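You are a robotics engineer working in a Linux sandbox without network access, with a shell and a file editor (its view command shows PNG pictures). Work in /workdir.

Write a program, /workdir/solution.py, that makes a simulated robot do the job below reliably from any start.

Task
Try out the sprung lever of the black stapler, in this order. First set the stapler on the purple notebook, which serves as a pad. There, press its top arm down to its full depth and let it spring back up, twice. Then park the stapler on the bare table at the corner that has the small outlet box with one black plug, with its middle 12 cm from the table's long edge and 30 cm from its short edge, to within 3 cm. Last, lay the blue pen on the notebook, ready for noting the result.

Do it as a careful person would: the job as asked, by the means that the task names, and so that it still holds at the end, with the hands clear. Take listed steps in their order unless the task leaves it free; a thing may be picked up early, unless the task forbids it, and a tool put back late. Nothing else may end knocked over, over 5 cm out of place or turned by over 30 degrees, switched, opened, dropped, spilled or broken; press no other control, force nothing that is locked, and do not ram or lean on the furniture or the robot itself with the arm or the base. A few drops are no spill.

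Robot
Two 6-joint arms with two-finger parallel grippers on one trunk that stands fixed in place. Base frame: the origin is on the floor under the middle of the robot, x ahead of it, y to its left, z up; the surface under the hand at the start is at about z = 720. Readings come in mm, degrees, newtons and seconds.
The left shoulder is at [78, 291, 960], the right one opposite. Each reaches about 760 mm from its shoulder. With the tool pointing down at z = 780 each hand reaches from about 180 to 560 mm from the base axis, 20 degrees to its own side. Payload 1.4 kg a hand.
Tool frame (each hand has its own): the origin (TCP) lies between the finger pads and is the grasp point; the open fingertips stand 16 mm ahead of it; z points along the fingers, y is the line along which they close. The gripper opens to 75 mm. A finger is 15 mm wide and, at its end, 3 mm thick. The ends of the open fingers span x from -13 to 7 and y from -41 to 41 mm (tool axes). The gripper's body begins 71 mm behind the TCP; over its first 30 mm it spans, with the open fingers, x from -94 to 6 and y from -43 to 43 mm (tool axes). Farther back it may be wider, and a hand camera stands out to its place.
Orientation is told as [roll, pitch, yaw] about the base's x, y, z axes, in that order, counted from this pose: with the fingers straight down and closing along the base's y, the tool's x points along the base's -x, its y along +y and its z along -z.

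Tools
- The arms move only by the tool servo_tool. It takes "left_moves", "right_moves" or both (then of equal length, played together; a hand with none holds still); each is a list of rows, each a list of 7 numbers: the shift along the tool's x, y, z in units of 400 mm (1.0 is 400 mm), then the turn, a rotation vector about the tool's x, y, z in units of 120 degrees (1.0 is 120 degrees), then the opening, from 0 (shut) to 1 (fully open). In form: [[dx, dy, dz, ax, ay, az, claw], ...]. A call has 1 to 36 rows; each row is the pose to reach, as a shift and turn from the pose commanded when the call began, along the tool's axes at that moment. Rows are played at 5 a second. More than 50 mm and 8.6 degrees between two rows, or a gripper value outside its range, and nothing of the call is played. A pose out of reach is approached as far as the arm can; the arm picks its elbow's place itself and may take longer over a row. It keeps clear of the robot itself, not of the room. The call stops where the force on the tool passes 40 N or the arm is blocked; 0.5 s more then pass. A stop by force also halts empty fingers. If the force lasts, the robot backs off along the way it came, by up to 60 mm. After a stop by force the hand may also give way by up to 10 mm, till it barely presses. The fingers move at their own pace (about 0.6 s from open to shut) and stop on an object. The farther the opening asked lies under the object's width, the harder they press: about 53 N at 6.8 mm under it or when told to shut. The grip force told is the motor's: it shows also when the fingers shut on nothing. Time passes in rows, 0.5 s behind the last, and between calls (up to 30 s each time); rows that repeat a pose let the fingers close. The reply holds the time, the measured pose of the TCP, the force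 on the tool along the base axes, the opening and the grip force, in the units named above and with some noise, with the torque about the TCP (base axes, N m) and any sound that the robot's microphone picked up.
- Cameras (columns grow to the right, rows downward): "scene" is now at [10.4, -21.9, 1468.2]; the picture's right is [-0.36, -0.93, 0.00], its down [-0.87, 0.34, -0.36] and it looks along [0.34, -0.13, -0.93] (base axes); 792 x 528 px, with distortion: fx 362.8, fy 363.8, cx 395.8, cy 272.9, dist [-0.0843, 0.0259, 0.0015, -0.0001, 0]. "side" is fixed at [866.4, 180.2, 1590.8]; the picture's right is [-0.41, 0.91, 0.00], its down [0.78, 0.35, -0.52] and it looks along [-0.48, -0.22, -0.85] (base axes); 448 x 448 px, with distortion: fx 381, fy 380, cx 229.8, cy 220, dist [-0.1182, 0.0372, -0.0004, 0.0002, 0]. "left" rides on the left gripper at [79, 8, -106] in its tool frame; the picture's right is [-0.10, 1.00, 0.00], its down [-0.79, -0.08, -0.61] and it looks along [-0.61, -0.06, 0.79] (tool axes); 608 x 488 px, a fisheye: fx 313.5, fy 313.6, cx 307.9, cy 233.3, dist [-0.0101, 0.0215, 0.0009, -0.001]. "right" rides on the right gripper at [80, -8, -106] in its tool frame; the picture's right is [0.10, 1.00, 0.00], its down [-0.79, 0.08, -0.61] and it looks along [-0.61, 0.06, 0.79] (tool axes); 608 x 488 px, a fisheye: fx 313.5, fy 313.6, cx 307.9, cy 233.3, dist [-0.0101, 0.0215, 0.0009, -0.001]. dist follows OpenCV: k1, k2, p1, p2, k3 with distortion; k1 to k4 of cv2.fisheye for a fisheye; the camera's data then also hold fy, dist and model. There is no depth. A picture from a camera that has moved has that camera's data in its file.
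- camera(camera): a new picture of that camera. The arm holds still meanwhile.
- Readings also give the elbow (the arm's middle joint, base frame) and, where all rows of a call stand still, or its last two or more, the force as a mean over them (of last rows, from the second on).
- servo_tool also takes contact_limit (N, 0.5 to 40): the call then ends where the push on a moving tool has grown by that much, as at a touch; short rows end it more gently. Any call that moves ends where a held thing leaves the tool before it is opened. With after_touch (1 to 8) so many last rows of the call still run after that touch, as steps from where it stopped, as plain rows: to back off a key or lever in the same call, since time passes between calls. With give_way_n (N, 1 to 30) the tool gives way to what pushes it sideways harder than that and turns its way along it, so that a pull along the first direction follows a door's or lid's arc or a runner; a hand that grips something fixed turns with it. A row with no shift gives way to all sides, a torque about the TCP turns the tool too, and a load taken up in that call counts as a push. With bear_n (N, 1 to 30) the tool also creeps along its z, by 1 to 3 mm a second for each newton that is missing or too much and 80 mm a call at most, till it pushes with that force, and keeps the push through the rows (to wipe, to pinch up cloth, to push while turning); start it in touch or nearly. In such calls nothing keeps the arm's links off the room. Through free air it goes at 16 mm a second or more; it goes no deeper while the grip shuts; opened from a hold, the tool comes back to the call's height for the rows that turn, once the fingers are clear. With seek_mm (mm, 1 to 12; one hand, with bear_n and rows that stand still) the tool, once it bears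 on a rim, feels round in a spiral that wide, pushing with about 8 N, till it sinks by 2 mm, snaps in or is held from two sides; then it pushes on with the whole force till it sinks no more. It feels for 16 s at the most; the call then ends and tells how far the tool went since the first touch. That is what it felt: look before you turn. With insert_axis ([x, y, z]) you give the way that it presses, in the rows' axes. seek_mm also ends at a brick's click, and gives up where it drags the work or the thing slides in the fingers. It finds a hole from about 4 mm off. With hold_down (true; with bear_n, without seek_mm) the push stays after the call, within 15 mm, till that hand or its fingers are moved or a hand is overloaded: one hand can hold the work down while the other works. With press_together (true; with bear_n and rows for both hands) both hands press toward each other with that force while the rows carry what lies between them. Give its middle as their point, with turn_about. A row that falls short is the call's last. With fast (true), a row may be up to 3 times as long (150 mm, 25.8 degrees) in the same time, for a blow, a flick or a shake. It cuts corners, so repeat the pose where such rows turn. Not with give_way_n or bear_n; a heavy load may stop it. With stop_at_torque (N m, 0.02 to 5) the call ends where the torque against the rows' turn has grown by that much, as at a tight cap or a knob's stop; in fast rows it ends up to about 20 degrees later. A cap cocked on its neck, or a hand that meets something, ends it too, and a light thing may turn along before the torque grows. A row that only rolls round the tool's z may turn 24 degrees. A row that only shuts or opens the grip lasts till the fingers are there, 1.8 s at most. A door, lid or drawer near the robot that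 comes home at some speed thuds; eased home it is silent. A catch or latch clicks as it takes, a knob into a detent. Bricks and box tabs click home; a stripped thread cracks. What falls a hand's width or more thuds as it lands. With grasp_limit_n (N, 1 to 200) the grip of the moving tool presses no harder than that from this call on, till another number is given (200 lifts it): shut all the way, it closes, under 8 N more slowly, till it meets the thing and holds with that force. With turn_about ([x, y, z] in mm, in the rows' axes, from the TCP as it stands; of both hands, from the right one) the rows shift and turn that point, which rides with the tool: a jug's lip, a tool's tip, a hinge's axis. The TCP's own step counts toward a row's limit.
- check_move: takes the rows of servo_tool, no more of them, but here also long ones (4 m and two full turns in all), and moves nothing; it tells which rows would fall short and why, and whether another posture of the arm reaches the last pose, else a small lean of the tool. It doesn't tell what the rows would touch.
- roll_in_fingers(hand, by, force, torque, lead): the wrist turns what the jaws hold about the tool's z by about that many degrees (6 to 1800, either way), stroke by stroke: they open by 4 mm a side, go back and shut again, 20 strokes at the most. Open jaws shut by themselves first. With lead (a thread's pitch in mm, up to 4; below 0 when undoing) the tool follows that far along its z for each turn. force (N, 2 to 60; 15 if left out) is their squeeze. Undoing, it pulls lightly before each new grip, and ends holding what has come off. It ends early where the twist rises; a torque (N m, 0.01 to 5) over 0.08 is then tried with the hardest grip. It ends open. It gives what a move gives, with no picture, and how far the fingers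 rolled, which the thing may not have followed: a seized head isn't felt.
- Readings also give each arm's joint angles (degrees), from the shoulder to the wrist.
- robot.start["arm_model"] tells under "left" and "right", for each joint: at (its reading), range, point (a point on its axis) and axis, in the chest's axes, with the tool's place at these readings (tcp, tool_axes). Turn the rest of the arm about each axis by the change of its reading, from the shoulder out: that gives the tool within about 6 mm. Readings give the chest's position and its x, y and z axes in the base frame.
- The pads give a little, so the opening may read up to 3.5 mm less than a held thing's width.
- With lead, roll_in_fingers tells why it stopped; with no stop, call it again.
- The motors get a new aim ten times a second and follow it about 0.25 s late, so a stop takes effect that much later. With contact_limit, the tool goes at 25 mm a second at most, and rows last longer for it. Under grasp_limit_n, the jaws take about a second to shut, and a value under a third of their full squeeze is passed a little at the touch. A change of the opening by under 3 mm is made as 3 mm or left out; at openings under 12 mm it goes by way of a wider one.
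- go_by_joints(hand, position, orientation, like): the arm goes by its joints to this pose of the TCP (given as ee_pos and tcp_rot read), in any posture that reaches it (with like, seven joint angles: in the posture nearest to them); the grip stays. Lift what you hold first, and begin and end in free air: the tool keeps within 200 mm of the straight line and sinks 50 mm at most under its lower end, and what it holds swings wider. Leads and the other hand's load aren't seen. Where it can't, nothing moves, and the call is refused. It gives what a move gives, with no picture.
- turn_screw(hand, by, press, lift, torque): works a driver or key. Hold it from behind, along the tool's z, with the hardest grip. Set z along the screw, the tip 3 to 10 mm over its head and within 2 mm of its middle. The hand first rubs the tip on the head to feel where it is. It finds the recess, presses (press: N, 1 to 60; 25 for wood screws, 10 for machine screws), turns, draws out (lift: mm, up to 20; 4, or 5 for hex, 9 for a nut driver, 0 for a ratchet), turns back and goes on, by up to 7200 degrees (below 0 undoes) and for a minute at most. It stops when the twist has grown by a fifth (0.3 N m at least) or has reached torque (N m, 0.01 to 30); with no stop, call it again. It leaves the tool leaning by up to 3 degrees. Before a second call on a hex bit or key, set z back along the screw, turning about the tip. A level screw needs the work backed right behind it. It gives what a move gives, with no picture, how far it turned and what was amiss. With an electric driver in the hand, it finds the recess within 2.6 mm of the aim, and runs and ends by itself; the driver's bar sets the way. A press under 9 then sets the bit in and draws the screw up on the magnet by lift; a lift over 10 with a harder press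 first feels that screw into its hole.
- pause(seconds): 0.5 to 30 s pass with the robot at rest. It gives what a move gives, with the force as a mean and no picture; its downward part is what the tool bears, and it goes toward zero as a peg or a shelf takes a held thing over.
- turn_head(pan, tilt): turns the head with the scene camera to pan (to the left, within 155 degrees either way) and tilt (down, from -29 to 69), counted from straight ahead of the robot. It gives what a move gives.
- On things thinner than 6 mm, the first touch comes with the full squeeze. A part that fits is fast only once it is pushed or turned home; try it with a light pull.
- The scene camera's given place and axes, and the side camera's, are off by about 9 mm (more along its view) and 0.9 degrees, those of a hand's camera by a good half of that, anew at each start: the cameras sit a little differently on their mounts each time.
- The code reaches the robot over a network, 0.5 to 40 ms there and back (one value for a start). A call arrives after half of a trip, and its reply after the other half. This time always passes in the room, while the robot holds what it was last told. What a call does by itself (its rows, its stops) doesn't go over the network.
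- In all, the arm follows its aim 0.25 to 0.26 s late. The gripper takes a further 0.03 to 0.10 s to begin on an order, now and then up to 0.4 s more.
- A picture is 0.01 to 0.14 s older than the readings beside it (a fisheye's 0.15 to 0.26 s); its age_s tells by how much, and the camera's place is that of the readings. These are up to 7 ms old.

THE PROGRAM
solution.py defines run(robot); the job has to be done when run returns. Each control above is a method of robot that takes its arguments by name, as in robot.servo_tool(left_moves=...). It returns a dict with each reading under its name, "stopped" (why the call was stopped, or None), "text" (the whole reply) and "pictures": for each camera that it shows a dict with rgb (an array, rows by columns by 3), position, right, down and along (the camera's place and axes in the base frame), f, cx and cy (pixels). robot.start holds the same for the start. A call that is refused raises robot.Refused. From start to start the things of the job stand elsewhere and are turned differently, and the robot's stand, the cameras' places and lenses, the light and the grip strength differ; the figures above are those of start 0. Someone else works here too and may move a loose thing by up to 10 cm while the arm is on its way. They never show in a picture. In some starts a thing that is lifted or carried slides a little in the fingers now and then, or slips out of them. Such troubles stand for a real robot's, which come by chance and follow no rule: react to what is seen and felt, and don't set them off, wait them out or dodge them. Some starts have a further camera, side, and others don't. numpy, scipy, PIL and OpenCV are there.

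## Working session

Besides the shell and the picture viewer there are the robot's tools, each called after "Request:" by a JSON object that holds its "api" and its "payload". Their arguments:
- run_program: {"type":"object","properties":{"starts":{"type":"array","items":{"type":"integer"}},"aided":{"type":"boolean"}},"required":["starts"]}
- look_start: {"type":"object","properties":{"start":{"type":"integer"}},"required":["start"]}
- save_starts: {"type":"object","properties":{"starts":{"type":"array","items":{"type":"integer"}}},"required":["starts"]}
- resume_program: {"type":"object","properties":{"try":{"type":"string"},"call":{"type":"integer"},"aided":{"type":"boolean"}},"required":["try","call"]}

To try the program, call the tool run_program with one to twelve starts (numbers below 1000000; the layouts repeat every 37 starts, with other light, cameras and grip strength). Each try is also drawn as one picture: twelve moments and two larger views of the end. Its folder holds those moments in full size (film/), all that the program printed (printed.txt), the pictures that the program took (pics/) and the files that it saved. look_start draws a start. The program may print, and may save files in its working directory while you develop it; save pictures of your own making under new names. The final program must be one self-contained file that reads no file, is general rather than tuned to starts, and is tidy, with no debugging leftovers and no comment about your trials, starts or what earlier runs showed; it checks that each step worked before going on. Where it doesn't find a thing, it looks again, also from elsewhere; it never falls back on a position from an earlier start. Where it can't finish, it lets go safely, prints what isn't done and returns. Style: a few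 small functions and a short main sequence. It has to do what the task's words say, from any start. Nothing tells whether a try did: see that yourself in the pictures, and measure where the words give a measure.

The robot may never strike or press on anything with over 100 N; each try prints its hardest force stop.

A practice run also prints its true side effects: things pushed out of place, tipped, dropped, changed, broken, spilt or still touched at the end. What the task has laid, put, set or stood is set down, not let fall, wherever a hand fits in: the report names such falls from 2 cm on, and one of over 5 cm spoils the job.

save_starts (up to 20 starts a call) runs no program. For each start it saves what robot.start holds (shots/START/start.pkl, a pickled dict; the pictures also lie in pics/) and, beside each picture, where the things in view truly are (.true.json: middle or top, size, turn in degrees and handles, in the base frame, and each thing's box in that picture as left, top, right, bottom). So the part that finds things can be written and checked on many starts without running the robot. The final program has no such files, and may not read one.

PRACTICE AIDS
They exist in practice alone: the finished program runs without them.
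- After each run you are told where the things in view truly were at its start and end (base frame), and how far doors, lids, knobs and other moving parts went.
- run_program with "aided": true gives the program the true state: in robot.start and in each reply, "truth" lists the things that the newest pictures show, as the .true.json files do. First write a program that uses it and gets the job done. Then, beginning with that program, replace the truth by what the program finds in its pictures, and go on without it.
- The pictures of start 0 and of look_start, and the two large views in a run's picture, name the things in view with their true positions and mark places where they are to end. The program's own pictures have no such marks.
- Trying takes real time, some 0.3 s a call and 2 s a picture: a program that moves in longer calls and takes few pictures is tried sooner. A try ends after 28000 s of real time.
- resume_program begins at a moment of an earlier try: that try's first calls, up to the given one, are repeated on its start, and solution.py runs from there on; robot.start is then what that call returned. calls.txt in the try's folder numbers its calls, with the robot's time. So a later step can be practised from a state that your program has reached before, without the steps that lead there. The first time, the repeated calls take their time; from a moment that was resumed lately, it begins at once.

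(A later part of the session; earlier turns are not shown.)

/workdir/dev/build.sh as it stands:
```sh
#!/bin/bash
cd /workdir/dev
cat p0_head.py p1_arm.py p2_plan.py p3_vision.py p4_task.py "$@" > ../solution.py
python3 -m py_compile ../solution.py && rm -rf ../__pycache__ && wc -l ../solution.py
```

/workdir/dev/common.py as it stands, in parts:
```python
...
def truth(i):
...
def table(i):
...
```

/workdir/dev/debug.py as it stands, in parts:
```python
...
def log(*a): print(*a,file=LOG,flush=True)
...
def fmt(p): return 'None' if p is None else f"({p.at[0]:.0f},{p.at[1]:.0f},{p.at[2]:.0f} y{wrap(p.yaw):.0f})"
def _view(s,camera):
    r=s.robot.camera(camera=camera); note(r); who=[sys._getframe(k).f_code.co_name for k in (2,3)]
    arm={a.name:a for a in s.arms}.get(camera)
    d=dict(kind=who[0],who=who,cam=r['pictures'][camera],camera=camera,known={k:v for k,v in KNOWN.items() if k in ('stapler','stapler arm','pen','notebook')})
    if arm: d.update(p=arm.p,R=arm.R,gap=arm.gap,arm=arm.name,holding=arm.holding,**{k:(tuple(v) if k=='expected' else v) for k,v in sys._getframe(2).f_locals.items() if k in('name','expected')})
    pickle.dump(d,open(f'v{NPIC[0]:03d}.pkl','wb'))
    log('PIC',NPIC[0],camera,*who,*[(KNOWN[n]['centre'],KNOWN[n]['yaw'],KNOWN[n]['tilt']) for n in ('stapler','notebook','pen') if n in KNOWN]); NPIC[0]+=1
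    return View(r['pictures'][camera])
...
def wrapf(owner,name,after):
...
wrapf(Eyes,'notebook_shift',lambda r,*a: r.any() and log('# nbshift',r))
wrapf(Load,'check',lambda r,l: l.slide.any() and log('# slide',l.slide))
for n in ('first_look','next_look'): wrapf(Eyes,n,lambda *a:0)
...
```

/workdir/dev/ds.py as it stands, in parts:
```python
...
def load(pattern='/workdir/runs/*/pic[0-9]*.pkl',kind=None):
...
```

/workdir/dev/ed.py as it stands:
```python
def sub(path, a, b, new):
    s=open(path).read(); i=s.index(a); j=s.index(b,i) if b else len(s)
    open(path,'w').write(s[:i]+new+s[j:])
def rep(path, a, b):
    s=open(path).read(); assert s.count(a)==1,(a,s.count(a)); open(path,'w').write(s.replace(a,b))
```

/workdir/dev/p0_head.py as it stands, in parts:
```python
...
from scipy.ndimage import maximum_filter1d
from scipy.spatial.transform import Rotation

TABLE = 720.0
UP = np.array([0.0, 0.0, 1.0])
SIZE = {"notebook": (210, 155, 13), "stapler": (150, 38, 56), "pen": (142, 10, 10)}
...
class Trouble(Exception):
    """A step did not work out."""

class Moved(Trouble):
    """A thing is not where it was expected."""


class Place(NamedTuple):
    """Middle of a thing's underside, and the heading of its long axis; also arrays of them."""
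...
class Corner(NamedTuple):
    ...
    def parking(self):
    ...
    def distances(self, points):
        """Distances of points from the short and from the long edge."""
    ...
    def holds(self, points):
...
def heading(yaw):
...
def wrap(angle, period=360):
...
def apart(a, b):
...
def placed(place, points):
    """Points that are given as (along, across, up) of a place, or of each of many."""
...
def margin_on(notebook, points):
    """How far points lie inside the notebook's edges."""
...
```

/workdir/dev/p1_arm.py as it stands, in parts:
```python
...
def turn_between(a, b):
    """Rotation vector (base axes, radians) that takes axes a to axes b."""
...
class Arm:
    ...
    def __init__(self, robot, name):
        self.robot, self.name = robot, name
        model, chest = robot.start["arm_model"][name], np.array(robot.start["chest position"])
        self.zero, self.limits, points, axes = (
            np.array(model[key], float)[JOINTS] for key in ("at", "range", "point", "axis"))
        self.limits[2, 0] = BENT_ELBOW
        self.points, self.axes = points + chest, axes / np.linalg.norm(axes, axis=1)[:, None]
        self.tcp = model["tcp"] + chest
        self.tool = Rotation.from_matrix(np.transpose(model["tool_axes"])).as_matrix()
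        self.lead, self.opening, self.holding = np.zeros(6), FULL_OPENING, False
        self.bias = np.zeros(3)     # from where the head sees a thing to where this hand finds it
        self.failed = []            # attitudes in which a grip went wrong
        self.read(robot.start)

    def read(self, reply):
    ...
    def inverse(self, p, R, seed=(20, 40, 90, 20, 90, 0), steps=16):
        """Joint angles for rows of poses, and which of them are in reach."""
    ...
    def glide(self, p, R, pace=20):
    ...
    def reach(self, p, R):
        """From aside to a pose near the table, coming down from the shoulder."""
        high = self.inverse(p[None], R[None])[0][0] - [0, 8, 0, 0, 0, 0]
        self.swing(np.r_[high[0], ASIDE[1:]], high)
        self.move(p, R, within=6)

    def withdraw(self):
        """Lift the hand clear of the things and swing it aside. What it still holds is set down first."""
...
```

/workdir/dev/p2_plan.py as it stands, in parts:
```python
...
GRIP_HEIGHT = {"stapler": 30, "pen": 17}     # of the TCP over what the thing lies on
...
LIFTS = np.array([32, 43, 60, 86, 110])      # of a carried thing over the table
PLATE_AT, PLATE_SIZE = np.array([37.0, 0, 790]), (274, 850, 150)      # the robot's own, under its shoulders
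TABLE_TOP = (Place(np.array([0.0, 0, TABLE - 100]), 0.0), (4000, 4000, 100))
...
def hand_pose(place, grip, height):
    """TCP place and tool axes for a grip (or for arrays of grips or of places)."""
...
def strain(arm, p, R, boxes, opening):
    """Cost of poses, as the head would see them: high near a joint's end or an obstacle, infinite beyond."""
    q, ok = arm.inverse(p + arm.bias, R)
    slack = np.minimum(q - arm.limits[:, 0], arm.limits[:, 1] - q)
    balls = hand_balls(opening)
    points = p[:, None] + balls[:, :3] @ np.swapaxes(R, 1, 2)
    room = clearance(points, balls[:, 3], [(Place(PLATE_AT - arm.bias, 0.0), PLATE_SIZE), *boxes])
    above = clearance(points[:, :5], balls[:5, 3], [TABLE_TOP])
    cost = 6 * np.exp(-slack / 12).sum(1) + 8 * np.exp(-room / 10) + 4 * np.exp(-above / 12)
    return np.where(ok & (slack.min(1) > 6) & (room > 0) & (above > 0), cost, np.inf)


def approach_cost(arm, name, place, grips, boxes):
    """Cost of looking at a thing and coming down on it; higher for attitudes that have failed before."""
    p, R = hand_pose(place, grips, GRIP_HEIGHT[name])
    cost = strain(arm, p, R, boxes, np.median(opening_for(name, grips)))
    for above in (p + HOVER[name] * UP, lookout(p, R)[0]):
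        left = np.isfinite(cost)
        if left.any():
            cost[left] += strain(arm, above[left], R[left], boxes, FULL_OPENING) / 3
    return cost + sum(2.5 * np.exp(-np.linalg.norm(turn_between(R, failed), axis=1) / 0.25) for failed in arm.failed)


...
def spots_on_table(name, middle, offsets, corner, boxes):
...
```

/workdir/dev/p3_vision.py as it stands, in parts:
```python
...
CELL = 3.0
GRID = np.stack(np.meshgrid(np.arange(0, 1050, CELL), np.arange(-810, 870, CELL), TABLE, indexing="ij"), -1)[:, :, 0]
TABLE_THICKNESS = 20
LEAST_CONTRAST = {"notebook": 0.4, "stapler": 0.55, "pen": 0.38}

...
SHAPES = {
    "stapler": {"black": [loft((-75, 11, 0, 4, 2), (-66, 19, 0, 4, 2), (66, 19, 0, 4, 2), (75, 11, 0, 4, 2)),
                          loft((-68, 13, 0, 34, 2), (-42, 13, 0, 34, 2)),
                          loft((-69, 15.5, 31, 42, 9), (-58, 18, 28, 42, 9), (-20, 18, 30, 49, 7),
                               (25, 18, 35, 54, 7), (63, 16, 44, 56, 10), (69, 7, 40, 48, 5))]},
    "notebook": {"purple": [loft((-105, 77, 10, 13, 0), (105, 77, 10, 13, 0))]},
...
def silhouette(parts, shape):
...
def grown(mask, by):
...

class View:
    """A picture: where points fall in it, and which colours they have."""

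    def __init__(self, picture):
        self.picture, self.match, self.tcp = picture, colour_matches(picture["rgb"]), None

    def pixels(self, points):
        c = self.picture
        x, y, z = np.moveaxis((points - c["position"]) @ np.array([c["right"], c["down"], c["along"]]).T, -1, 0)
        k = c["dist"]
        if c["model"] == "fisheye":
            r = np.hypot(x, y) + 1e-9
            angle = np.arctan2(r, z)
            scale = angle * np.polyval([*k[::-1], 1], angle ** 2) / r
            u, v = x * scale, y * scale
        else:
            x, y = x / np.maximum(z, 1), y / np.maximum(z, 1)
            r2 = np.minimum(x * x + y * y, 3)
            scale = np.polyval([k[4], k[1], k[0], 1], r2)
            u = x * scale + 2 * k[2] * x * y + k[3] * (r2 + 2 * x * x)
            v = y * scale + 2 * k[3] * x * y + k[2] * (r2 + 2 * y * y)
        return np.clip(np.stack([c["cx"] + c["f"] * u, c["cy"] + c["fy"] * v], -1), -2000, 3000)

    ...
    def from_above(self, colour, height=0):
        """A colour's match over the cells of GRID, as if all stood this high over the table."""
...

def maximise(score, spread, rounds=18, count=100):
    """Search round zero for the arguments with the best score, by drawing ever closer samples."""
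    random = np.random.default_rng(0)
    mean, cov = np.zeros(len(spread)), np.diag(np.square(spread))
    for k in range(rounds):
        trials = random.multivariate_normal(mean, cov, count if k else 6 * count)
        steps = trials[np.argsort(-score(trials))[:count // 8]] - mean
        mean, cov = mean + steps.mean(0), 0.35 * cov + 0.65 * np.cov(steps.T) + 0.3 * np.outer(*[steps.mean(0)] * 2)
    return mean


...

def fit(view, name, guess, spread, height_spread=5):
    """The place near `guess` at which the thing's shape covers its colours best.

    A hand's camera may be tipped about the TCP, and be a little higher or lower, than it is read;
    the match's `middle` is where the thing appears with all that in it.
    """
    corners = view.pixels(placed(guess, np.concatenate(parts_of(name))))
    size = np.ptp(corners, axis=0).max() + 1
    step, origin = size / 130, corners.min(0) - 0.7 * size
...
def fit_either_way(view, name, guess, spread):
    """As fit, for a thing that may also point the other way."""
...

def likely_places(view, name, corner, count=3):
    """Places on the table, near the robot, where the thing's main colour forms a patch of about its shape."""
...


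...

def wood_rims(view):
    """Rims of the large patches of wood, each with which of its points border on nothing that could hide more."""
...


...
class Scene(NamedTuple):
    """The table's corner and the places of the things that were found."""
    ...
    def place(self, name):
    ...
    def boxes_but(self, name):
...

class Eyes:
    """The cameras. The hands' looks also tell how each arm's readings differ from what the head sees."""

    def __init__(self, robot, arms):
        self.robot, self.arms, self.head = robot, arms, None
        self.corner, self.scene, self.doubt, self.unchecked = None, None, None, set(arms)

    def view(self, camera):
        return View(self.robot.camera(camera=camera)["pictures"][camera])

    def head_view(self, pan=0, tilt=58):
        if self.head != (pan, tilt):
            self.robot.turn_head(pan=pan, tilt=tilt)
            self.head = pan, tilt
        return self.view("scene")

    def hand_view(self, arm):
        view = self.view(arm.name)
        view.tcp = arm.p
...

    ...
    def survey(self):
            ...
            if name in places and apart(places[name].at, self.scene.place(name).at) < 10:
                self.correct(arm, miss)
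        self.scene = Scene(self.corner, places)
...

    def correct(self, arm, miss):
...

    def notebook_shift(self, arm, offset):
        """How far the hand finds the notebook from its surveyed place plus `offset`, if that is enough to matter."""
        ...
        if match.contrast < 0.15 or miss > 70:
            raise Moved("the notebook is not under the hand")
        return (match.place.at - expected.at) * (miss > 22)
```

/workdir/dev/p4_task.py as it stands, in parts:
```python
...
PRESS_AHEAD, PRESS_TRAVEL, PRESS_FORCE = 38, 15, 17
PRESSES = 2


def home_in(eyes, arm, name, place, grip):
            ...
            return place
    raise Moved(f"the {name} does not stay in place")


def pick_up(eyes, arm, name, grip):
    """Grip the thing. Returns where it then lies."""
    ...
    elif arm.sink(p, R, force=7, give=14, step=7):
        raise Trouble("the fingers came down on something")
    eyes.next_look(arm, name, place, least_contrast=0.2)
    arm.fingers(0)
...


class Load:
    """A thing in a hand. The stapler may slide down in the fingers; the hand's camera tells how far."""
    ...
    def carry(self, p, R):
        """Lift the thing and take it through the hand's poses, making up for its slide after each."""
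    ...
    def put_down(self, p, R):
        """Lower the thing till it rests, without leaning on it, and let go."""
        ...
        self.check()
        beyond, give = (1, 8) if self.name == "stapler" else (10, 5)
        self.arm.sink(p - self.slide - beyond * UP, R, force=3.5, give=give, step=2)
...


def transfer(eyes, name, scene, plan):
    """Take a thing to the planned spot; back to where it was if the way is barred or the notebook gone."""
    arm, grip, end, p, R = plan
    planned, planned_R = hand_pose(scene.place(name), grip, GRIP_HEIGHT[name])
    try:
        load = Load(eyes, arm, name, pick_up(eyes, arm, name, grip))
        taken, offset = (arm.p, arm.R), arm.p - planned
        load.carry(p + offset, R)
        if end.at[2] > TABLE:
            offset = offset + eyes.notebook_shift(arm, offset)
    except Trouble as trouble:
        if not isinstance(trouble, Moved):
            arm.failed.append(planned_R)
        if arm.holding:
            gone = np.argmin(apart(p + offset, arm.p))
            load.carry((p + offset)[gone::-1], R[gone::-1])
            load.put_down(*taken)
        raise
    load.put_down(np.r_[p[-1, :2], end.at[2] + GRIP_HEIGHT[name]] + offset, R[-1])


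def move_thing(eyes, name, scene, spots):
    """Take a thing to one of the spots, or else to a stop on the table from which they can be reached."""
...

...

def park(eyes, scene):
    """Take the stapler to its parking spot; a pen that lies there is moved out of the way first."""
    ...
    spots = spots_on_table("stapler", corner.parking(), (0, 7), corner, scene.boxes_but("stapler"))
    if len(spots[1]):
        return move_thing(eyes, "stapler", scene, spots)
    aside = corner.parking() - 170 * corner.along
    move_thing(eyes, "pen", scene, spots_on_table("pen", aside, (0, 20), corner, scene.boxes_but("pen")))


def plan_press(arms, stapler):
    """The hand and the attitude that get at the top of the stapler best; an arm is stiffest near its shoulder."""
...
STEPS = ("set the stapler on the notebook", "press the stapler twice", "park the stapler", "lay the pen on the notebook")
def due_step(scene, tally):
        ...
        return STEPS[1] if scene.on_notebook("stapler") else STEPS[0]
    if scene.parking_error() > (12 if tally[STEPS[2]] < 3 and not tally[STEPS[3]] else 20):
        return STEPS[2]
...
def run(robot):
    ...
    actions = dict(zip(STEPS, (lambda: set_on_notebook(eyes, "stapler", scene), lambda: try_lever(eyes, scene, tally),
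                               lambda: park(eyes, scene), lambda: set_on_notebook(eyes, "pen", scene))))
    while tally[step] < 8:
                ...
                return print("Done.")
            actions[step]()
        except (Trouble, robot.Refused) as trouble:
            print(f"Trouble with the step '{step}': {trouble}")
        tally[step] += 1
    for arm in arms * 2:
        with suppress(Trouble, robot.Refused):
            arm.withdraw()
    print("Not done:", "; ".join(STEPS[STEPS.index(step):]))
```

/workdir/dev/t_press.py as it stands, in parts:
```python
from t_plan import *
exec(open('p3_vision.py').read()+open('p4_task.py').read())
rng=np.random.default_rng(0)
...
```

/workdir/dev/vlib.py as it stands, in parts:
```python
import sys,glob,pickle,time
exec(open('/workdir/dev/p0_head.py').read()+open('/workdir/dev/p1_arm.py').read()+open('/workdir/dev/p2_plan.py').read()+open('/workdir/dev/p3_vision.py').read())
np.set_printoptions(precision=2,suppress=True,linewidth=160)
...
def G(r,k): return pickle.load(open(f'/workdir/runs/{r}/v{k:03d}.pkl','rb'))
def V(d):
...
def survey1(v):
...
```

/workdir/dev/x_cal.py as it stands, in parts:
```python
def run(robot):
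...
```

```bash
cd /workdir/dev && cat > t_cal.py <<'E'
from vlib import *
from common import table,truth
from scipy.optimize import least_squares
from multiprocessing import Pool
np.set_printoptions(precision=1)
def remounted(pic,e):
    A=np.array([pic[k] for k in ('right','down','along')]).T
    B=A@Rotation.from_rotvec(e[:3],degrees=True).as_matrix()
    return dict(pic,position=pic['position']+A@e[3:],right=B[:,0],down=B[:,1],along=B[:,2])
def ground(pic,P,e):
    A=np.array([pic[k] for k in ('right','down','along')]).T
    d=Rotation.from_rotvec(A@e[:3],degrees=True).apply(P-pic['position']); C=pic['position']+A@e[3:]
    return C+d*((P[:,2]-C[2])/d[:,2])[:,None]
def top(v,H):
    g=cv2.cvtColor(v.picture['rgb'],cv2.COLOR_RGB2GRAY); px=v.pixels(GRID+H*UP).astype(np.float32)
    return cv2.remap(g,px,None,cv2.INTER_LINEAR),cv2.erode(cv2.remap(g*0+1,px,None,cv2.INTER_NEAREST),np.ones((21,21)))
def calib(pics,corner,H=10):
    vs=[View(p) for p in pics]; T=[top(v,H) for v in vs]; M=[]
    for k in range(1,len(vs)):
        mask=(T[0][1]&T[k][1]&(corner.distances(GRID).min(-1)>-30)&(corner.distances(GRID)[...,1]<600)).astype(np.uint8)
        a=cv2.goodFeaturesToTrack(T[0][0],300,0.01,6,mask=mask)
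        b,ok,err=cv2.calcOpticalFlowPyrLK(T[0][0],T[k][0],a,None,winSize=(15,15),maxLevel=3)
        w=lambda x:GRID[0,0]+H*UP+CELL*np.c_[x[ok[:,0]>0,0,::-1],np.zeros(int(ok.sum()))]
        M.append((k,w(a),w(b)))
    sd=np.array([.9,.9,.9,7,7,10])
    f=lambda e:np.concatenate([(ground(pics[0],a,e)-ground(pics[k],b,e))[:,:2].ravel()/1.0 for k,a,b in M]+[PRI*e/sd])
    r=least_squares(f,np.zeros(6),loss='soft_l1',x_scale=sd); r=least_squares(f,r.x,loss='cauchy',x_scale=sd)
    return r.x,np.median(np.abs(f(np.zeros(6)))),np.median(np.abs(r.fun)),len(r.fun)//2
def measure(pic,i):
    c,pl=survey1(View(pic)); C,u,n=table(i%37); d=truth(i%37); goal=C-300*u-120*n
    if not c or len(pl)<3: return None,None,None
    E=np.array([pl[k].at[:2]-d[k]['centre'][:2] for k in SIZE]); P=np.array([d[k]['centre'][:2] for k in SIZE])
    return c.parking()[:2]-goal-E[1],np.linalg.norm(E,axis=1),c
PRI=float(sys.argv[1]); SETS=eval(sys.argv[2])
def job(run):
    i=int(run.split('start')[1]); H=pickle.load(open(run+'/heads.pkl','rb')); pics=[h[2] for h in H]
    rel,ab,c=measure(pics[0],i); s=f'{i} raw {rel.round()} {ab.round()}'; o=[np.linalg.norm(rel),ab.mean()]
    for S in SETS:
        e,r0,r1,n=calib([pics[k] for k in S],c); rel,ab,_=measure(remounted(pics[0],e),i)
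        s+=f' | {e.round(1)} {r0:.1f}>{r1:.1f} n{n} {rel.round()} {ab.round()}'; o+=[np.linalg.norm(rel),ab.mean()]
    return s,o
R=Pool(8).map(job,sorted(glob.glob('/workdir/runs/020_*')))
if len(sys.argv)<4:
    for s,o in R: print(s)
print(np.sqrt(np.mean(np.square([o for s,o in R]),0)),np.max([o for s,o in R],0))
E
python3 t_cal.py 1 '[(0,1,2)]'; python3 t_cal.py 1 '[(0,1),(0,4),(0,3,4),(0,1,2,5,6),(0,3,4,6)]' q
```

```text
multiprocessing.pool.RemoteTraceback: 
"""
Traceback (most recent call last):
  File "/workdir/dev/t_cal.py", line 40, in job
    s+=f' | {e.round(1)} {r0:.1f}>{r1:.1f} n{n} {rel.round()} {ab.round()}'; o+=[np.linalg.norm(rel),ab.mean()]
                                                 ^^^^^^^^^
AttributeError: 'NoneType' object has no attribute 'round'
"""

The above exception was the direct cause of the following exception:

Traceback (most recent call last):
  File "/workdir/dev/t_cal.py", line 42, in <module>
    R=Pool(8).map(job,sorted(glob.glob('/workdir/runs/020_*')))
AttributeError: 'NoneType' object has no attribute 'round'
multiprocessing.pool.RemoteTraceback: 
"""
Traceback (most recent call last):
  File "/workdir/dev/t_cal.py", line 40, in job
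    s+=f' | {e.round(1)} {r0:.1f}>{r1:.1f} n{n} {rel.round()} {ab.round()}'; o+=[np.linalg.norm(rel),ab.mean()]
                                                 ^^^^^^^^^
AttributeError: 'NoneType' object has no attribute 'round'
"""

The above exception was the direct cause of the following exception:

Traceback (most recent call last):
  File "/workdir/dev/t_cal.py", line 42, in <module>
    R=Pool(8).map(job,sorted(glob.glob('/workdir/runs/020_*')))
AttributeError: 'NoneType' object has no attribute 'round'
```

```bash
cd /workdir/dev && sed -i 's/if not c or len(pl)<3: return None,None,None/if not c or len(pl)<3: print("MISS",i,c is not None,list(pl),locate.last); return np.full(2,np.nan),np.full(3,np.nan),c/; s/np.mean(np.square/np.nanmean(np.square/; s/np.max(\[o/np.nanmax([o/' t_cal.py && python3 t_cal.py 1 '[(0,1,2)]' 2>&1 | tail -15
```

```text
/workdir/dev/t_cal.py:45: RuntimeWarning: Mean of empty slice
  print(np.sqrt(np.nanmean(np.square([o for s,o in R]),0)),np.nanmax([o for s,o in R],0))
/workdir/dev/t_cal.py:45: RuntimeWarning: All-NaN axis encountered
  print(np.sqrt(np.nanmean(np.square([o for s,o in R]),0)),np.nanmax([o for s,o in R],0))
17 raw [ -8. -13.] [21. 30. 39.] | [  0.    0.   -0.    0.1 461.  597.5] 8.0>0.0 n462 [nan nan] [nan nan nan]
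18 raw [ 5. 11.] [11. 15. 22.] | [ -0.   -0.   -0.    0.1 462.3 596.6] 8.0>0.1 n399 [nan nan] [nan nan nan]
42 raw [1. 2.] [4. 4. 9.] | [  0.    0.   -0.   -0.  461.5 597.3] 4.6>0.0 n409 [nan nan] [nan nan nan]
43 raw [-1. -5.] [14. 14. 18.] | [ -0.    0.    0.    0.  461.7 597.3] 6.9>0.0 n596 [nan nan] [nan nan nan]
44 raw [-7.  0.] [15. 13. 15.] | [ -0.   -0.    0.   -0.1 463.1 596.1] 7.0>0.1 n492 [nan nan] [nan nan nan]
45 raw [-1.  4.] [18. 21. 22.] | [ -0.   -0.    0.   -0.  461.7 597.4] 6.5>0.0 n475 [nan nan] [nan nan nan]
47 raw [0. 3.] [ 9. 16. 18.] | [  0.   -0.    0.    0.  461.5 596.9] 4.9>0.0 n505 [nan nan] [nan nan nan]
48 raw [-7. -6.] [ 7. 13. 19.] | [ -0.    0.    0.   -0.  461.7 597. ] 5.7>0.1 n452 [nan nan] [nan nan nan]
49 raw [-6. -3.] [ 8. 10. 10.] | [  0.   -0.    0.   -0.1 461.4 597.3] 4.3>0.0 n534 [nan nan] [nan nan nan]
5 raw [ 4. 11.] [ 7. 10. 22.] | [  0.    0.   -0.    0.1 462.2 596.9] 8.9>0.1 n422 [nan nan] [nan nan nan]
[ 8.5 16.4  nan  nan] [15.1 30.1  nan  nan]
```

```bash
cd /workdir/dev && python3 - <<'E'
from ed import *
rep('t_cal.py',"f=lambda e:np.concatenate([(ground(pics[0],a,e)-ground(pics[k],b,e))[:,:2].ravel()/1.0 for k,a,b in M]+[PRI*e/sd])","f=lambda e:np.concatenate([(ground(pics[0],a,e)-ground(pics[k],b,e))[:,:2].ravel()*(pics[0]['position'][2]-TABLE)/(remounted(pics[0],e)['position'][2]-TABLE) for k,a,b in M])")
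rep('t_cal.py',"""r=least_squares(f,np.zeros(6),loss='soft_l1',x_scale=sd); r=least_squares(f,r.x,loss='cauchy',x_scale=sd)
    return r.x,np.median(np.abs(f(np.zeros(6)))),np.median(np.abs(r.fun)),len(r.fun)//2""","""e=np.zeros(6)
    for it in range(12):
        r=f(e); J=np.transpose([(f(e+d*.01)-r)/.01 for d in np.diag(sd)]); w=1/(1+r**2)/PRI**2
        e=e-sd*np.linalg.solve(J.T*w@J+np.eye(6),J.T*w@r+e/sd)
    return e,np.median(np.abs(f(np.zeros(6)))),np.median(np.abs(r)),len(r)//2""")
E
python3 t_cal.py 4 '[(0,1,2)]' 2>&1 | tail -15; for p in 2 6; do python3 t_cal.py $p '[(0,1),(0,4),(0,3,4),(0,1,2,5,6),(0,3,4,6)]' q; done
```

```text
17 raw [ -8. -13.] [21. 30. 39.] | [ 1.3 -0.5  0.2  1.5  0.8 -1.3] 8.1>0.6 n459 [-4. -5.] [ 7. 10. 15.]
18 raw [ 5. 11.] [11. 15. 22.] | [-0.8  0.6 -0.5  1.5 -3.9  6.3] 8.1>0.6 n396 [-2.  2.] [1. 4. 6.]
42 raw [1. 2.] [4. 4. 9.] | [-0.3  0.6 -0.3 -5.4  0.1 -0.1] 4.6>0.6 n406 [-2. -2.] [6. 5. 3.]
43 raw [-1. -5.] [14. 14. 18.] | [ -0.3  -0.8   0.2   5.8 -10.8  18.1] 6.9>0.5 n593 [ 0. -3.] [ 9.  7. 10.]
44 raw [-7.  0.] [15. 13. 15.] | [-0.  -0.6  0.3 -4.2  1.9 -2.9] 7.0>0.7 n489 [-5.  1.] [4. 6. 2.]
45 raw [-1.  4.] [18. 21. 22.] | [-1.  -0.2 -0.   3.9  1.8 -2.8] 6.6>0.6 n472 [-2. -1.] [2. 0. 3.]
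47 raw [0. 3.] [ 9. 16. 18.] | [ 0.2  0.6 -0.5 -1.5 -0.8  1.4] 4.9>0.6 n502 [1. 2.] [ 9. 10. 14.]
48 raw [-7. -6.] [ 7. 13. 19.] | [ 0.2 -0.3  0.2 -5.1  5.6 -8.6] 5.7>0.7 n449 [-5. -3.] [4. 4. 9.]
49 raw [-6. -3.] [ 8. 10. 10.] | [ 0.1 -0.3  0.1 -1.2 -1.5  2.4] 4.3>0.8 n531 [-5. -1.] [2. 3. 2.]
5 raw [ 4. 11.] [ 7. 10. 22.] | [-0.1  0.4 -0.5  8.1 -4.6  7.8] 9.0>0.7 n419 [1. 6.] [10. 14. 16.]
[ 8.5 16.4  4.4  7.6] [15.1 30.1  6.7 13.4]
[ 8.5 16.4  4.1  8.2  4.2  8.5  4.2  8.5  3.1  3.3  3.   3.2] [15.1 30.1  5.9 12.5  5.5 13.8  6.  12.7  4.7  5.8  4.5  5.3]
[ 8.5 16.4  4.5  8.   4.3  7.8  4.4  7.7  3.3  3.3  3.2  3.2] [15.1 30.1  7.3 13.9  7.2 13.1  6.8 13.7  5.8  5.6  4.4  5.4]
```

```bash
cd /workdir/dev && python3 - <<'E'
from ed import *
rep('t_cal.py',"(corner.distances(GRID).min(-1)>-30)&(corner.distances(GRID)[...,1]<600)","grown((vs[0].from_above('wood')>0).astype(np.uint8),GR)")
rep('t_cal.py',"PRI=float(sys.argv[1]);","import os; GR=int(os.environ.get('GR',3)); HH=float(os.environ.get('HH',10)); PRI=float(sys.argv[1]);")
rep('t_cal.py',"calib([pics[k] for k in S],c)","calib([pics[k] for k in S],c,HH)")
E
for g in "1 5" "3 10" "8 10" "3 0"; do set -- $g; GR=$1 HH=$2 python3 t_cal.py 3 '[(0,6),(0,4,6),(0,1,6),(0,2,6),(0,1,2,6),(0,3,4,6)]' q; done
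```

```text
[ 8.5 16.4  5.8 14.3  3.2  3.3  3.4  3.3  3.   3.4  3.1  3.2  3.3  3.3] [15.1 30.1 12.1 33.   5.4  6.   5.8  5.8  4.4  5.9  4.6  6.   4.8  6. ]
[ 8.5 16.4  6.  14.4  3.2  3.3  3.2  3.3  3.   3.3  3.2  3.2  3.2  3.3] [15.1 30.1 11.7 33.9  5.2  6.   5.   5.4  5.5  5.3  5.3  5.1  4.6  5.7]
[ 8.5 16.4  6.1 15.   3.   3.1  3.3  3.2  2.9  3.5  3.   3.1  3.1  3.2] [15.1 30.1 11.9 35.7  4.7  5.3  5.9  5.2  5.   5.4  4.7  5.1  4.7  5.5]
Still running in the background as job /tmp/bash_jobs.1000/b905bc456361 (pid 4816).
```

```bash
cd /workdir/dev && kill -- -$(cat /tmp/bash_jobs.1000/b905bc456361/pid) 2>/dev/null; cat > t_bias.py <<'E'
import re,os,glob,numpy as np
from common import truth
np.set_printoptions(precision=0,suppress=True,linewidth=200)
P=lambda s:np.array([float(x) for x in s.split(',')[:2]])
for run in sorted(glob.glob('/workdir/runs/01[789]_*')):
    i=int(run.split('start')[1]); d=truth(i%37); L=open(run+'/log.txt').read().split('\n'); A=None; out=[]; look=0
    for l in L:
        if l.startswith('# survey') and 'perr' in l and 'pen(' in l:
            S={k:P(re.search(k+r'\((\S+) y',l)[1]) for k in ('notebook','stapler','pen')}; park=np.array(re.search(r'park \[(.*?)\]',l)[1].split(),float)
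            if A is None:
                z=np.array([complex(*S[k]) for k in S]); w=np.array([complex(*d[k]['centre'][:2]) for k in S]); A=np.polyfit(z,w,1)
            T=lambda p:(lambda c:np.array([c.real,c.imag]))(np.polyval(A,complex(*p)))
            if look>=2 and parked and np.linalg.norm(S['stapler']-park)<60: out.append(f'park{last-(T(S["stapler"])-T(park))}')
            look=0
        if l.startswith('## STEP'): parked='park' in l
        if l.startswith('# plan') and 'None' not in l or l.startswith('# press'):
            arm=re.search('left|right',l)[0][0]; turn=int(re.search(r'\[(-?\d+)',l)[1]); kind='P' if 'press' in l else l[7]
        m=re.match(r'# fit (stapler|pen) \S+ \S+->\((\S+) y(-?\d+)\)',l)
        if m:
            look+=1
            if look==3:
                last=P(m[2])-T(S[m[1]])
                if np.linalg.norm(last)<60: out.append(f'{kind}{arm}{turn}{last}')
    print(i,' '.join(out).replace('.','').replace('[ ','[').replace('  ',' '))
E
python3 t_bias.py
```

```text
1 sr0[-0 -3] Pr25[1 -5] sl180[-10 -25] park[-5 -23] pl-12[-3 -0]
11 sr0[13 16] Pr25[7 12] sr20[9 11] park[0 21] sr180[18 14] park[14 14] pl168[10 -7]
2 sr0[4 10] Pr0[4 8] sr10[2 8] park[1 11] pl192[13 -16]
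3 sr0[3 2] Pr0[-2 -1] sl180[-3 -21] park[11 -13] sl180[19 -5] park[19 -3] pl156[21 14]
4 sr0[-1 6] Pr0[-4 -2] sl180[-10 -13] park[-1 -14] pl12[7 -8]
5 sr0[2 4]
6 sl0[-4 1] Pr25[-9 11] sl180[-4 1] park[-5 -8] pl0[-0 0]Traceback (most recent call last):
  File "/workdir/dev/t_bias.py", line 22, in <module>
    last=P(m[2])-T(S[m[1]])
                 ~^^^^^^^^^
  File "/workdir/dev/t_bias.py", line 12, in <lambda>
    T=lambda p:(lambda c:np.array([c.real,c.imag]))(np.polyval(A,complex(*p)))
                                                    ~~~~~~~~~~^^^^^^^^^^^^^^^
    for pv in p:
              ^
TypeError: iteration over a 0-d array
```

```bash
cd /workdir/dev && sed -i 's/if look==3:/if look==3 and A is not None:/' t_bias.py && python3 t_bias.py | tail -21
```

```text
11 sr0[13 16] Pr25[7 12] sr20[9 11] park[0 21] sr180[18 14] park[14 14] pl168[10 -7]
2 sr0[4 10] Pr0[4 8] sr10[2 8] park[1 11] pl192[13 -16]
3 sr0[3 2] Pr0[-2 -1] sl180[-3 -21] park[11 -13] sl180[19 -5] park[19 -3] pl156[21 14]
4 sr0[-1 6] Pr0[-4 -2] sl180[-10 -13] park[-1 -14] pl12[7 -8]
5 sr0[2 4]
6 sl0[-4 1] Pr25[-9 11] sl180[-4 1] park[-5 -8] pl0[-0 0]
7 sr0[5 20] sr0[5 19] sr0[5 20] sr0[6 19] sr0[23 -2]
12 sr180[ 9 -47] sr0[-8 -6] Pr0[-0 -3] sl180[-7 -27] park[11 -15] sl180[ 6 -15] park[ 4 -12] pl0[ 5 -12]
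13 sr180[4 16] Pr180[-5 5] sl180[-8 -1] park[-6 -2] pl12[5 -3]
14 sr0[2 1] Pr0[-2 2] sl180[-24 -3] park[-6 -14] sl180[-9 -13] park[-8 -13] pl180[ 4 -17]
15 sr0[5 4] Pr0[5 3] sl180[-9 -8] park[-1 -4] pl-36[8 4]
41 sr0[-2 -8] Pr0[5 -4] sr0[5 -2] park[-1 -7] pl12[10 3]
5 sr0[1 4] Pl180[5 23] Pr0[1 -6] sr0[-0 -7] park[-16 -0] sr0[2 5] park[-23  7] sr0[1 4] park[0 5] pl12[-5 4]
7 sr0[7 10] Pr0[7 6] sr0[6 3] park[-2 12] sr0[4 12] park[2 13] pl192[ 7 -17]
8 sr180[-6 7] Pr0[-6 -1] sr0[-5 -2] park[-4 2] pl-24[16 3]
16 sr0[-3 1] Pr0[-10 -3] sl180[-2 -6] park[-7 -4] pl156[18 -0]
17 sr180[-3 -3] Pr0[-8 -6] sl180[-24 -40] sr190[-7 -8] park[7 -9]
18 sr0[-5 13] Pr14[-1 18] sl180[-10 -8] park[-5 -14] pl204[ 4 -14]
19 sr180[4 3] Pr0[-2 -7] sl180[-3 -6] park[-5 -0] pl24[7 -3]
20 sr0[4 8] Pr180[-0 5] sr0[2 8] park[1 9] pl-12[12 -1]
5 sr0[2 3] Pr0[0 -4] sl180[7 21] park[-10  7] sr0[1 7] park[-5 5] pl12[-4 4]
```

```bash
cd /workdir/dev && python3 - <<'E'
from ed import *
# head
rep('p0_head.py','''class Moved(Trouble):
    """A thing is not where it was expected."""


''','')
rep('p0_head.py','from scipy.spatial','from scipy.optimize import least_squares\nfrom scipy.spatial')
# arm
rep('p1_arm.py','''        self.bias = np.zeros(3)     # from where the head sees a thing to where this hand finds it
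        self.failed = []            # attitudes in which a grip went wrong
        self.read(robot.start)
''','''        self.begin_afresh()
        self.read(robot.start)

    def begin_afresh(self):
        """Forget what only served the retries of one step."""
        self.bias = np.zeros(3)     # from where the head sees the thing to where this hand finds it
        self.tried = []             # attitudes in which the hand has gone for it
''')
rep('p1_arm.py','''        high = self.inverse(p[None], R[None])''','''        self.tried.append(R)
        high = self.inverse(p[None], R[None])''')
# plan
rep('p2_plan.py','''PLATE_AT, PLATE_SIZE = np.array([37.0, 0, 790]), (274, 850, 150)      # the robot's own, under its shoulders''',
 '''PLATE = (Place(np.array([37.0, 0, 790]), 0.0), (274, 850, 150))      # the robot's own, under its shoulders''')
rep('p2_plan.py','[(Place(PLATE_AT - arm.bias, 0.0), PLATE_SIZE), *boxes]','[PLATE, *boxes]')
rep('p2_plan.py','higher for attitudes that have failed before','higher for attitudes that were tried in vain')
rep('p2_plan.py','turn_between(R, failed), axis=1) / 0.25) for failed in arm.failed)','turn_between(R, tried), axis=1) / 0.25) for tried in arm.tried)')
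# vision
rep('p3_vision.py','''LEAST_CONTRAST = {''','''MOUNT_SPREAD = np.array([0.9, 0.9, 0.9, 7, 7, 10])      # of the head camera's turn and shift, in its own axes
LEAST_CONTRAST = {''')
rep('p3_vision.py','''class View:
''','''def camera_axes(picture):
    return np.array([picture["right"], picture["down"], picture["along"]])


class View:
''')
rep('p3_vision.py','''np.array([c["right"], c["down"], c["along"]]).T, -1, 0)''','''camera_axes(c).T, -1, 0)''')
rep('p3_vision.py','''def maximise(''','''def remounted(picture, error):
    """A picture with its camera turned and shifted on its mount."""
    axes = camera_axes(picture)
    right, down, along = Rotation.from_rotvec(error[:3], degrees=True).as_matrix().T @ axes
    return dict(picture, position=picture["position"] + error[3:] @ axes, right=right, down=down, along=along)


def shared_marks(first, second):
    """Marks on the table, as they lie according to one view and according to another."""
    images, mask = [], grown(np.uint8(first.from_above("wood") > 0), 5)
    for view in (first, second):
        grey, pixels = cv2.cvtColor(view.picture["rgb"], cv2.COLOR_RGB2GRAY), np.float32(view.pixels(GRID))
        images.append(cv2.remap(grey, pixels, None, cv2.INTER_LINEAR))
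        mask &= 1 - grown(1 - cv2.remap(np.ones_like(grey), pixels, None, cv2.INTER_NEAREST), 10)
    marks = cv2.goodFeaturesToTrack(images[0], 300, 0.01, 6, mask=mask)
    if marks is None:
        raise Trouble("the head does not see the table")
    again, found, _ = cv2.calcOpticalFlowPyrLK(*images, marks, None, winSize=(15, 15), maxLevel=3)
    return [GRID[0, 0] + CELL * cells[found > 0] @ np.eye(3)[[1, 0]] for cells in (marks, again)]


def mount_error(first, others):
    """How the head's camera must sit on its mount for views in several directions to agree about the table."""
    pairs = [(other, *shared_marks(first, other)) for other in others]

    def really(view, points, error):
        given, true = view.picture, remounted(view.picture, error)
        rays = (points - given["position"]) @ camera_axes(given).T @ camera_axes(true)
        return true["position"] + rays * (TABLE - true["position"][2]) / rays[:, 2:]

    def misfit(error):
        height = remounted(first.picture, error)["position"][2] - TABLE
        gaps = [really(first, here, error) - really(other, there, error) for other, here, there in pairs]
        return np.r_[np.concatenate(gaps)[:, :2].ravel() * 750 / height, error / MOUNT_SPREAD]

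    rough = least_squares(misfit, np.zeros(6), loss="soft_l1", x_scale=MOUNT_SPREAD).x
    return least_squares(misfit, rough, loss="cauchy", x_scale=MOUNT_SPREAD).x


def maximise(''')
rep('p3_vision.py','def fit(view, name, guess, spread, height_spread=5):','def fit(view, name, guess, spread, height_spread=10):')
sub('p3_vision.py','def likely_places(','def wood_rims(','''def likely_places(view, name, region, level, count):
    """Places in a region of GRID where the thing's main colour forms a patch of about its shape."""
    colour, parts = next(iter(SHAPES[name].items()))
    points, yaws = np.concatenate(parts), np.arange(0, 180, 10.0)
    above, responses = view.from_above(colour, level - TABLE + points[:, 2].mean()), []
    for yaw in yaws:
        from_top = placed(Place(-points.mean(0)[0] * heading(yaw), yaw), points)
        shape = silhouette([from_top[:, 1::-1] / CELL + 60], (121, 121))
        blur = 2 + int(points[:, 2].max() / 2 / CELL)
        rim = grown(shape, blur + 4) - grown(shape, blur)
        responses.append(cv2.filter2D(above, -1, shape / shape.sum() - rim / rim.sum()))
    best, turn = np.where(region, np.max(responses, 0), -2), np.argmax(responses, 0)
    for _ in range(count):
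        cell = np.unravel_index(best.argmax(), best.shape)
        yield Place(np.r_[GRID[cell][:2], level], yaws[turn[cell]])
        best[apart(GRID, GRID[cell]) < 70] = -2


def locate(view, name, corner, notebook):
    """Where a thing lies, on the table near the robot or on the notebook, or None."""
    matches, region = [], corner.holds(GRID) & (apart(GRID, 0) < 950)
    for guess in likely_places(view, name, region, TABLE, 1 if name == "notebook" else 3):
        if notebook and margin_on(notebook, guess.at) > 0:
            guess = Place(guess.at + SIZE["notebook"][2] * UP, guess.yaw)
        matches.append(fit_either_way(view, name, guess, 18))
    best = max(matches, key=lambda match: match.contrast * corner.holds(match.place.at))
    locate.last[name] = [round(m.contrast * corner.holds(m.place.at), 2) for m in matches]
    return best.place if best.contrast > LEAST_CONTRAST[name] and corner.holds(best.place.at) else None
locate.last = {}


''')
sub('p3_vision.py','class Eyes:','    def hand_view','''class Eyes:
    """The cameras, and what they have last shown."""

    def __init__(self, robot, arms):
        self.robot, self.arms, self.head, self.mount = robot, arms, None, np.zeros(6)
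        self.corner, self.scene, self.doubt = None, None, None

    def view(self, camera):
        picture = self.robot.camera(camera=camera)["pictures"][camera]
        return View(remounted(picture, self.mount) if camera == "scene" else picture)

    def head_view(self, pan=0, tilt=58):
        if self.head != (pan, tilt):
            self.robot.turn_head(pan=pan, tilt=tilt)
            self.head = pan, tilt
        return self.view("scene")

''')
rep('p3_vision.py','''            arm.withdraw()
        self.corner = self.corner or''','''            arm.withdraw()
        if not self.mount.any():
            others = [self.head_view(0, 40), self.head_view(30, 58)]
            self.mount = mount_error(self.head_view(), others)
        self.corner = self.corner or''')
sub('p3_vision.py','                self.correct(arm, miss)','    def notebook_shift','''                arm.bias = arm.bias + miss
        self.scene = Scene(self.corner, places)
        return self.scene

    def expected(self, arm, name):
        at, yaw = self.scene.place(name)
        return Place(at + arm.bias, yaw)

    def levelled(self, name, match):
        """A hand's match as a place. Of the height that it shows, a good half is real."""
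        level = self.scene.place(name).at[2]
        rise = match.middle[2] - SIZE[name][2] / 2 - level
        return Place(np.r_[match.place.at[:2], level + 0.6 * rise], match.place.yaw)

    def first_look(self, arm, name):
        """Find the thing with a hand's camera. A wide miss waits for the next survey to tell its cause."""
        view, expected = self.hand_view(arm), self.expected(arm, name)
        match = fit_either_way(view, name, expected, 25)
        if match.contrast < 0.45:
            guess = next(likely_places(view, name, apart(GRID, expected.at) < 110, expected.at[2], 1))
            match = fit_either_way(view, name, guess, 18)
        if match.contrast < 0.45 or abs(wrap(match.place.yaw - expected.yaw, 180)) > 14:
            raise Trouble(f"the hand does not see the {name} where it was")
        miss = match.place.at - expected.at
        if np.linalg.norm(miss) > 35:
            self.doubt = arm, name, miss
            raise Trouble(f"the {name} is not where it was expected")
        arm.bias = arm.bias + miss
        return self.levelled(name, match)

    def next_look(self, arm, name, expected, least_contrast=0.4):
        match = fit(self.hand_view(arm), name, expected, 10)
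        if match.contrast < least_contrast or apart(match.place.at, expected.at) > 30:
            raise Trouble(f"the {name} has moved")
        return self.levelled(name, match)

''')
rep('p3_vision.py','raise Moved("the notebook is not','raise Trouble("the notebook is not')
# task
rep('p4_task.py','raise Moved(f"the {name} does not','raise Trouble(f"the {name} does not')
rep('p4_task.py','''        raise Trouble("the fingers came down on something")
''','''        if arm.p[2] > p[2] + 15:
            raise Trouble("the fingers came down on something")
        arm.glide(arm.p + 18 * UP, arm.R, pace=10)
''')
rep('p4_task.py','(1, 8) if self.name','(7, 8) if self.name')
sub('p4_task.py','def transfer(','def move_thing(','''def transfer(eyes, name, scene, plan):
    """Take a thing to the planned spot; back to where it was if the way is barred or the notebook gone."""
    arm, grip, end, p, R = plan
    load = Load(eyes, arm, name, pick_up(eyes, arm, name, grip))
    taken, planned = (arm.p, arm.R), hand_pose(scene.place(name), grip, GRIP_HEIGHT[name])[0]
    offsets = (arm.p - planned) * np.exp(-apart(p, p[0]) / BIAS_RANGE)[:, None]
    down = np.r_[p[-1, :2], end.at[2] + GRIP_HEIGHT[name]] + offsets[-1]
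    try:
        load.carry(p + offsets, R)
        if end.at[2] > TABLE:
            down += eyes.notebook_shift(arm, offsets[-1])
    except Trouble:
        if arm.holding:
            gone = np.argmin(apart(p + offsets, arm.p))
            load.carry((p + offsets)[gone::-1], R[gone::-1])
            load.put_down(*taken)
        raise
    load.put_down(down, R[-1])


''')
rep('p4_task.py','PRESSES = 2\n','PRESSES = 2\nBIAS_RANGE = 400        # an arm errs alike in places that lie this close together\n')
rep('p4_task.py','''def park(eyes, scene):''','''def park(eyes, scene, tally):''')
rep('p4_task.py','''    if len(spots[1]):
        return move_thing(eyes, "stapler", scene, spots)
    aside = corner.parking() - 170 * corner.along
    move_thing(eyes, "pen", scene, spots_on_table("pen", aside, (0, 20), corner, scene.boxes_but("pen")))
''','''    if len(spots[1]):
        move_thing(eyes, "stapler", scene, spots)
        tally["parkings"] += 1
    else:
        aside = corner.parking() - 170 * corner.along
        move_thing(eyes, "pen", scene, spots_on_table("pen", aside, (0, 20), corner, scene.boxes_but("pen")))
''')
rep('p4_task.py','(12 if tally[STEPS[2]] < 3 and not tally[STEPS[3]] else 20)','(15 if tally["parkings"] < 3 and not tally[STEPS[3]] else 22)')
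rep('p4_task.py','park(eyes, scene), lambda','park(eyes, scene, tally), lambda')
rep('p4_task.py','''            actions[step]()
''','''            actions[step]()
            for arm in arms:
                arm.begin_afresh()
''')
rep('debug.py',"""    d=dict(kind=who[0]""","""    if camera=='scene': r['pictures'][camera]=remounted(r['pictures'][camera],s.mount)
    d=dict(kind=who[0]""")
rep('debug.py',"wrapf(Load,","wrapf(None,'mount_error',lambda r,*a: log('# mount',r))\nwrapf(Load,")
E
cat > t_cal2.py <<'E'
from vlib import *
from common import table,truth
from multiprocessing import Pool
cv2.setNumThreads(1)
np.set_printoptions(precision=1)
def job(run):
    i=int(run.split('start')[1]); pics=[h[2] for h in pickle.load(open(run+'/heads.pkl','rb'))]
    t=time.time(); e=mount_error(View(pics[0]),[View(pics[6]),View(pics[2])]); t=time.time()-t
    c,pl=survey1(View(remounted(pics[0],e))); C,u,n=table(i%37); d=truth(i%37); goal=C-300*u-120*n
    E=np.array([pl[k].at[:2]-d[k]['centre'][:2] for k in SIZE])
    return f"{i} {e} {(c.parking()[:2]-goal-E[1]).round()} {np.linalg.norm(E,axis=1).round()} {t:.1f}s"
for l in Pool(4).map(job,sorted(glob.glob('/workdir/runs/020_*'))): print(l)
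E
export OMP_NUM_THREADS=1 OPENBLAS_NUM_THREADS=1; python3 t_cal2.py; grep -n Moved p[0-4]_{head,arm,plan,vision,task}.py debug.py 2>/dev/null; python3 - <<'E'
import sys; sys.path.insert(0,'/workdir/dev')
from vlib import *
for r,k,name in (('019_start17',46,'pen'),('019_start17',25,'stapler'),('019_start17',2,'stapler')):
    d=G(r,k); v=V(d); e=Place(*d['expected'])
    g=next(likely_places(v,name,apart(GRID,e.at)<110,e.at[2],1)); m=fit_either_way(v,name,g,18); print(fmt(e),fmt(g),fmt(m.place),m.contrast,fit.last)
E
cat x_short.py
```

```text
17 [ 1.5  0.   1.   3.  -4.4 -9.2] [-1. -1.] [2. 1. 1.] 1.2s
18 [-0.8  0.5 -0.7  1.4 -3.2  8.6] [-2. -1.] [1. 2. 3.] 0.9s
42 [-0.4  0.4 -0.7 -7.1 -3.  -1.9] [-2.  0.] [1. 2. 4.] 1.2s
43 [ -0.3  -0.5   0.8   7.6 -11.8  18.2] [-1. -3.] [4. 2. 1.] 0.8s
44 [ 0.  -0.3  0.6 -4.8  2.6 -1.3] [-5.  1.] [2. 5. 6.] 0.8s
45 [-1.  -0.1  0.1  4.3  0.3 -4.4] [-3. -0.] [2. 4. 1.] 0.9s
47 [ 0.3  1.1  0.4 -1.   3.5  7.7] [-3. -2.] [5. 4. 9.] 0.8s
48 [  0.3  -0.4  -0.1  -7.1   4.5 -12.1] [-4. -1.] [3. 4. 8.] 0.8s
49 [ 0.2 -0.4 -0.  -1.3 -5.2 -1. ] [-3.  1.] [4. 6. 4.] 0.8s
5 [-0.1  0.1 -1.   7.1  3.7 19.4] [-2. -1.] [1. 3. 4.] 0.8s
(527,112,720 y-23) (582,138,720 y160) (581,134,720 y-24) 0.8397098886068666 [-1.08 -4.32 -3.54  1.72  5.19  5.95]
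(281,-188,733 y50) (222,-279,733 y50) (259,-222,733 y48) 0.8815230090540197 [32.53 48.49 -2.98  3.04  3.92  9.13]
(441,-1,720 y-138) (450,-27,720 y40) (474,-8,720 y43) 0.8281298032136205 [14.85 16.71  2.43  0.45  1.92 -7.89]

def run(robot):
    arm = Arm(robot, "right")
    def go(tag, rows):
        r = robot.servo_tool(right_moves=rows); arm.read(r)
        print(tag, r["t"], arm.p, arm.q, "stopped:", r["stopped"], "|", r["text"].split("head pan")[1][18:400].replace("\n", " / "))
    go("out", [[-k * 20 / 400, 0, 0, 0, 0, 0, 1] for k in range(1, 31)])
    go("still", [[0, 0, 0, 0, 0, 0, 1]] * 3)
    go("back", [[k * 20 / 400, 0, 0, 0, 0, 0, 1] for k in range(1, 6)])
    go("back", [[k * 20 / 400, 0, 0, 0, 0, 0, 1] for k in range(1, 6)])
    go("toleft", [[0, k * 20 / 400, 0, 0, 0, 0, 1] for k in range(1, 25)])
    go("right", [[0, -k * 20 / 400, 0, 0, 0, 0, 1] for k in range(1, 6)])
```

```bash
cd /workdir/dev && printf '\ndef press_once(arm, stapler, grip): pass\n' > x_nopress.py && ./build.sh debug.py x_nopress.py
```

```text
1128 ../solution.py
```

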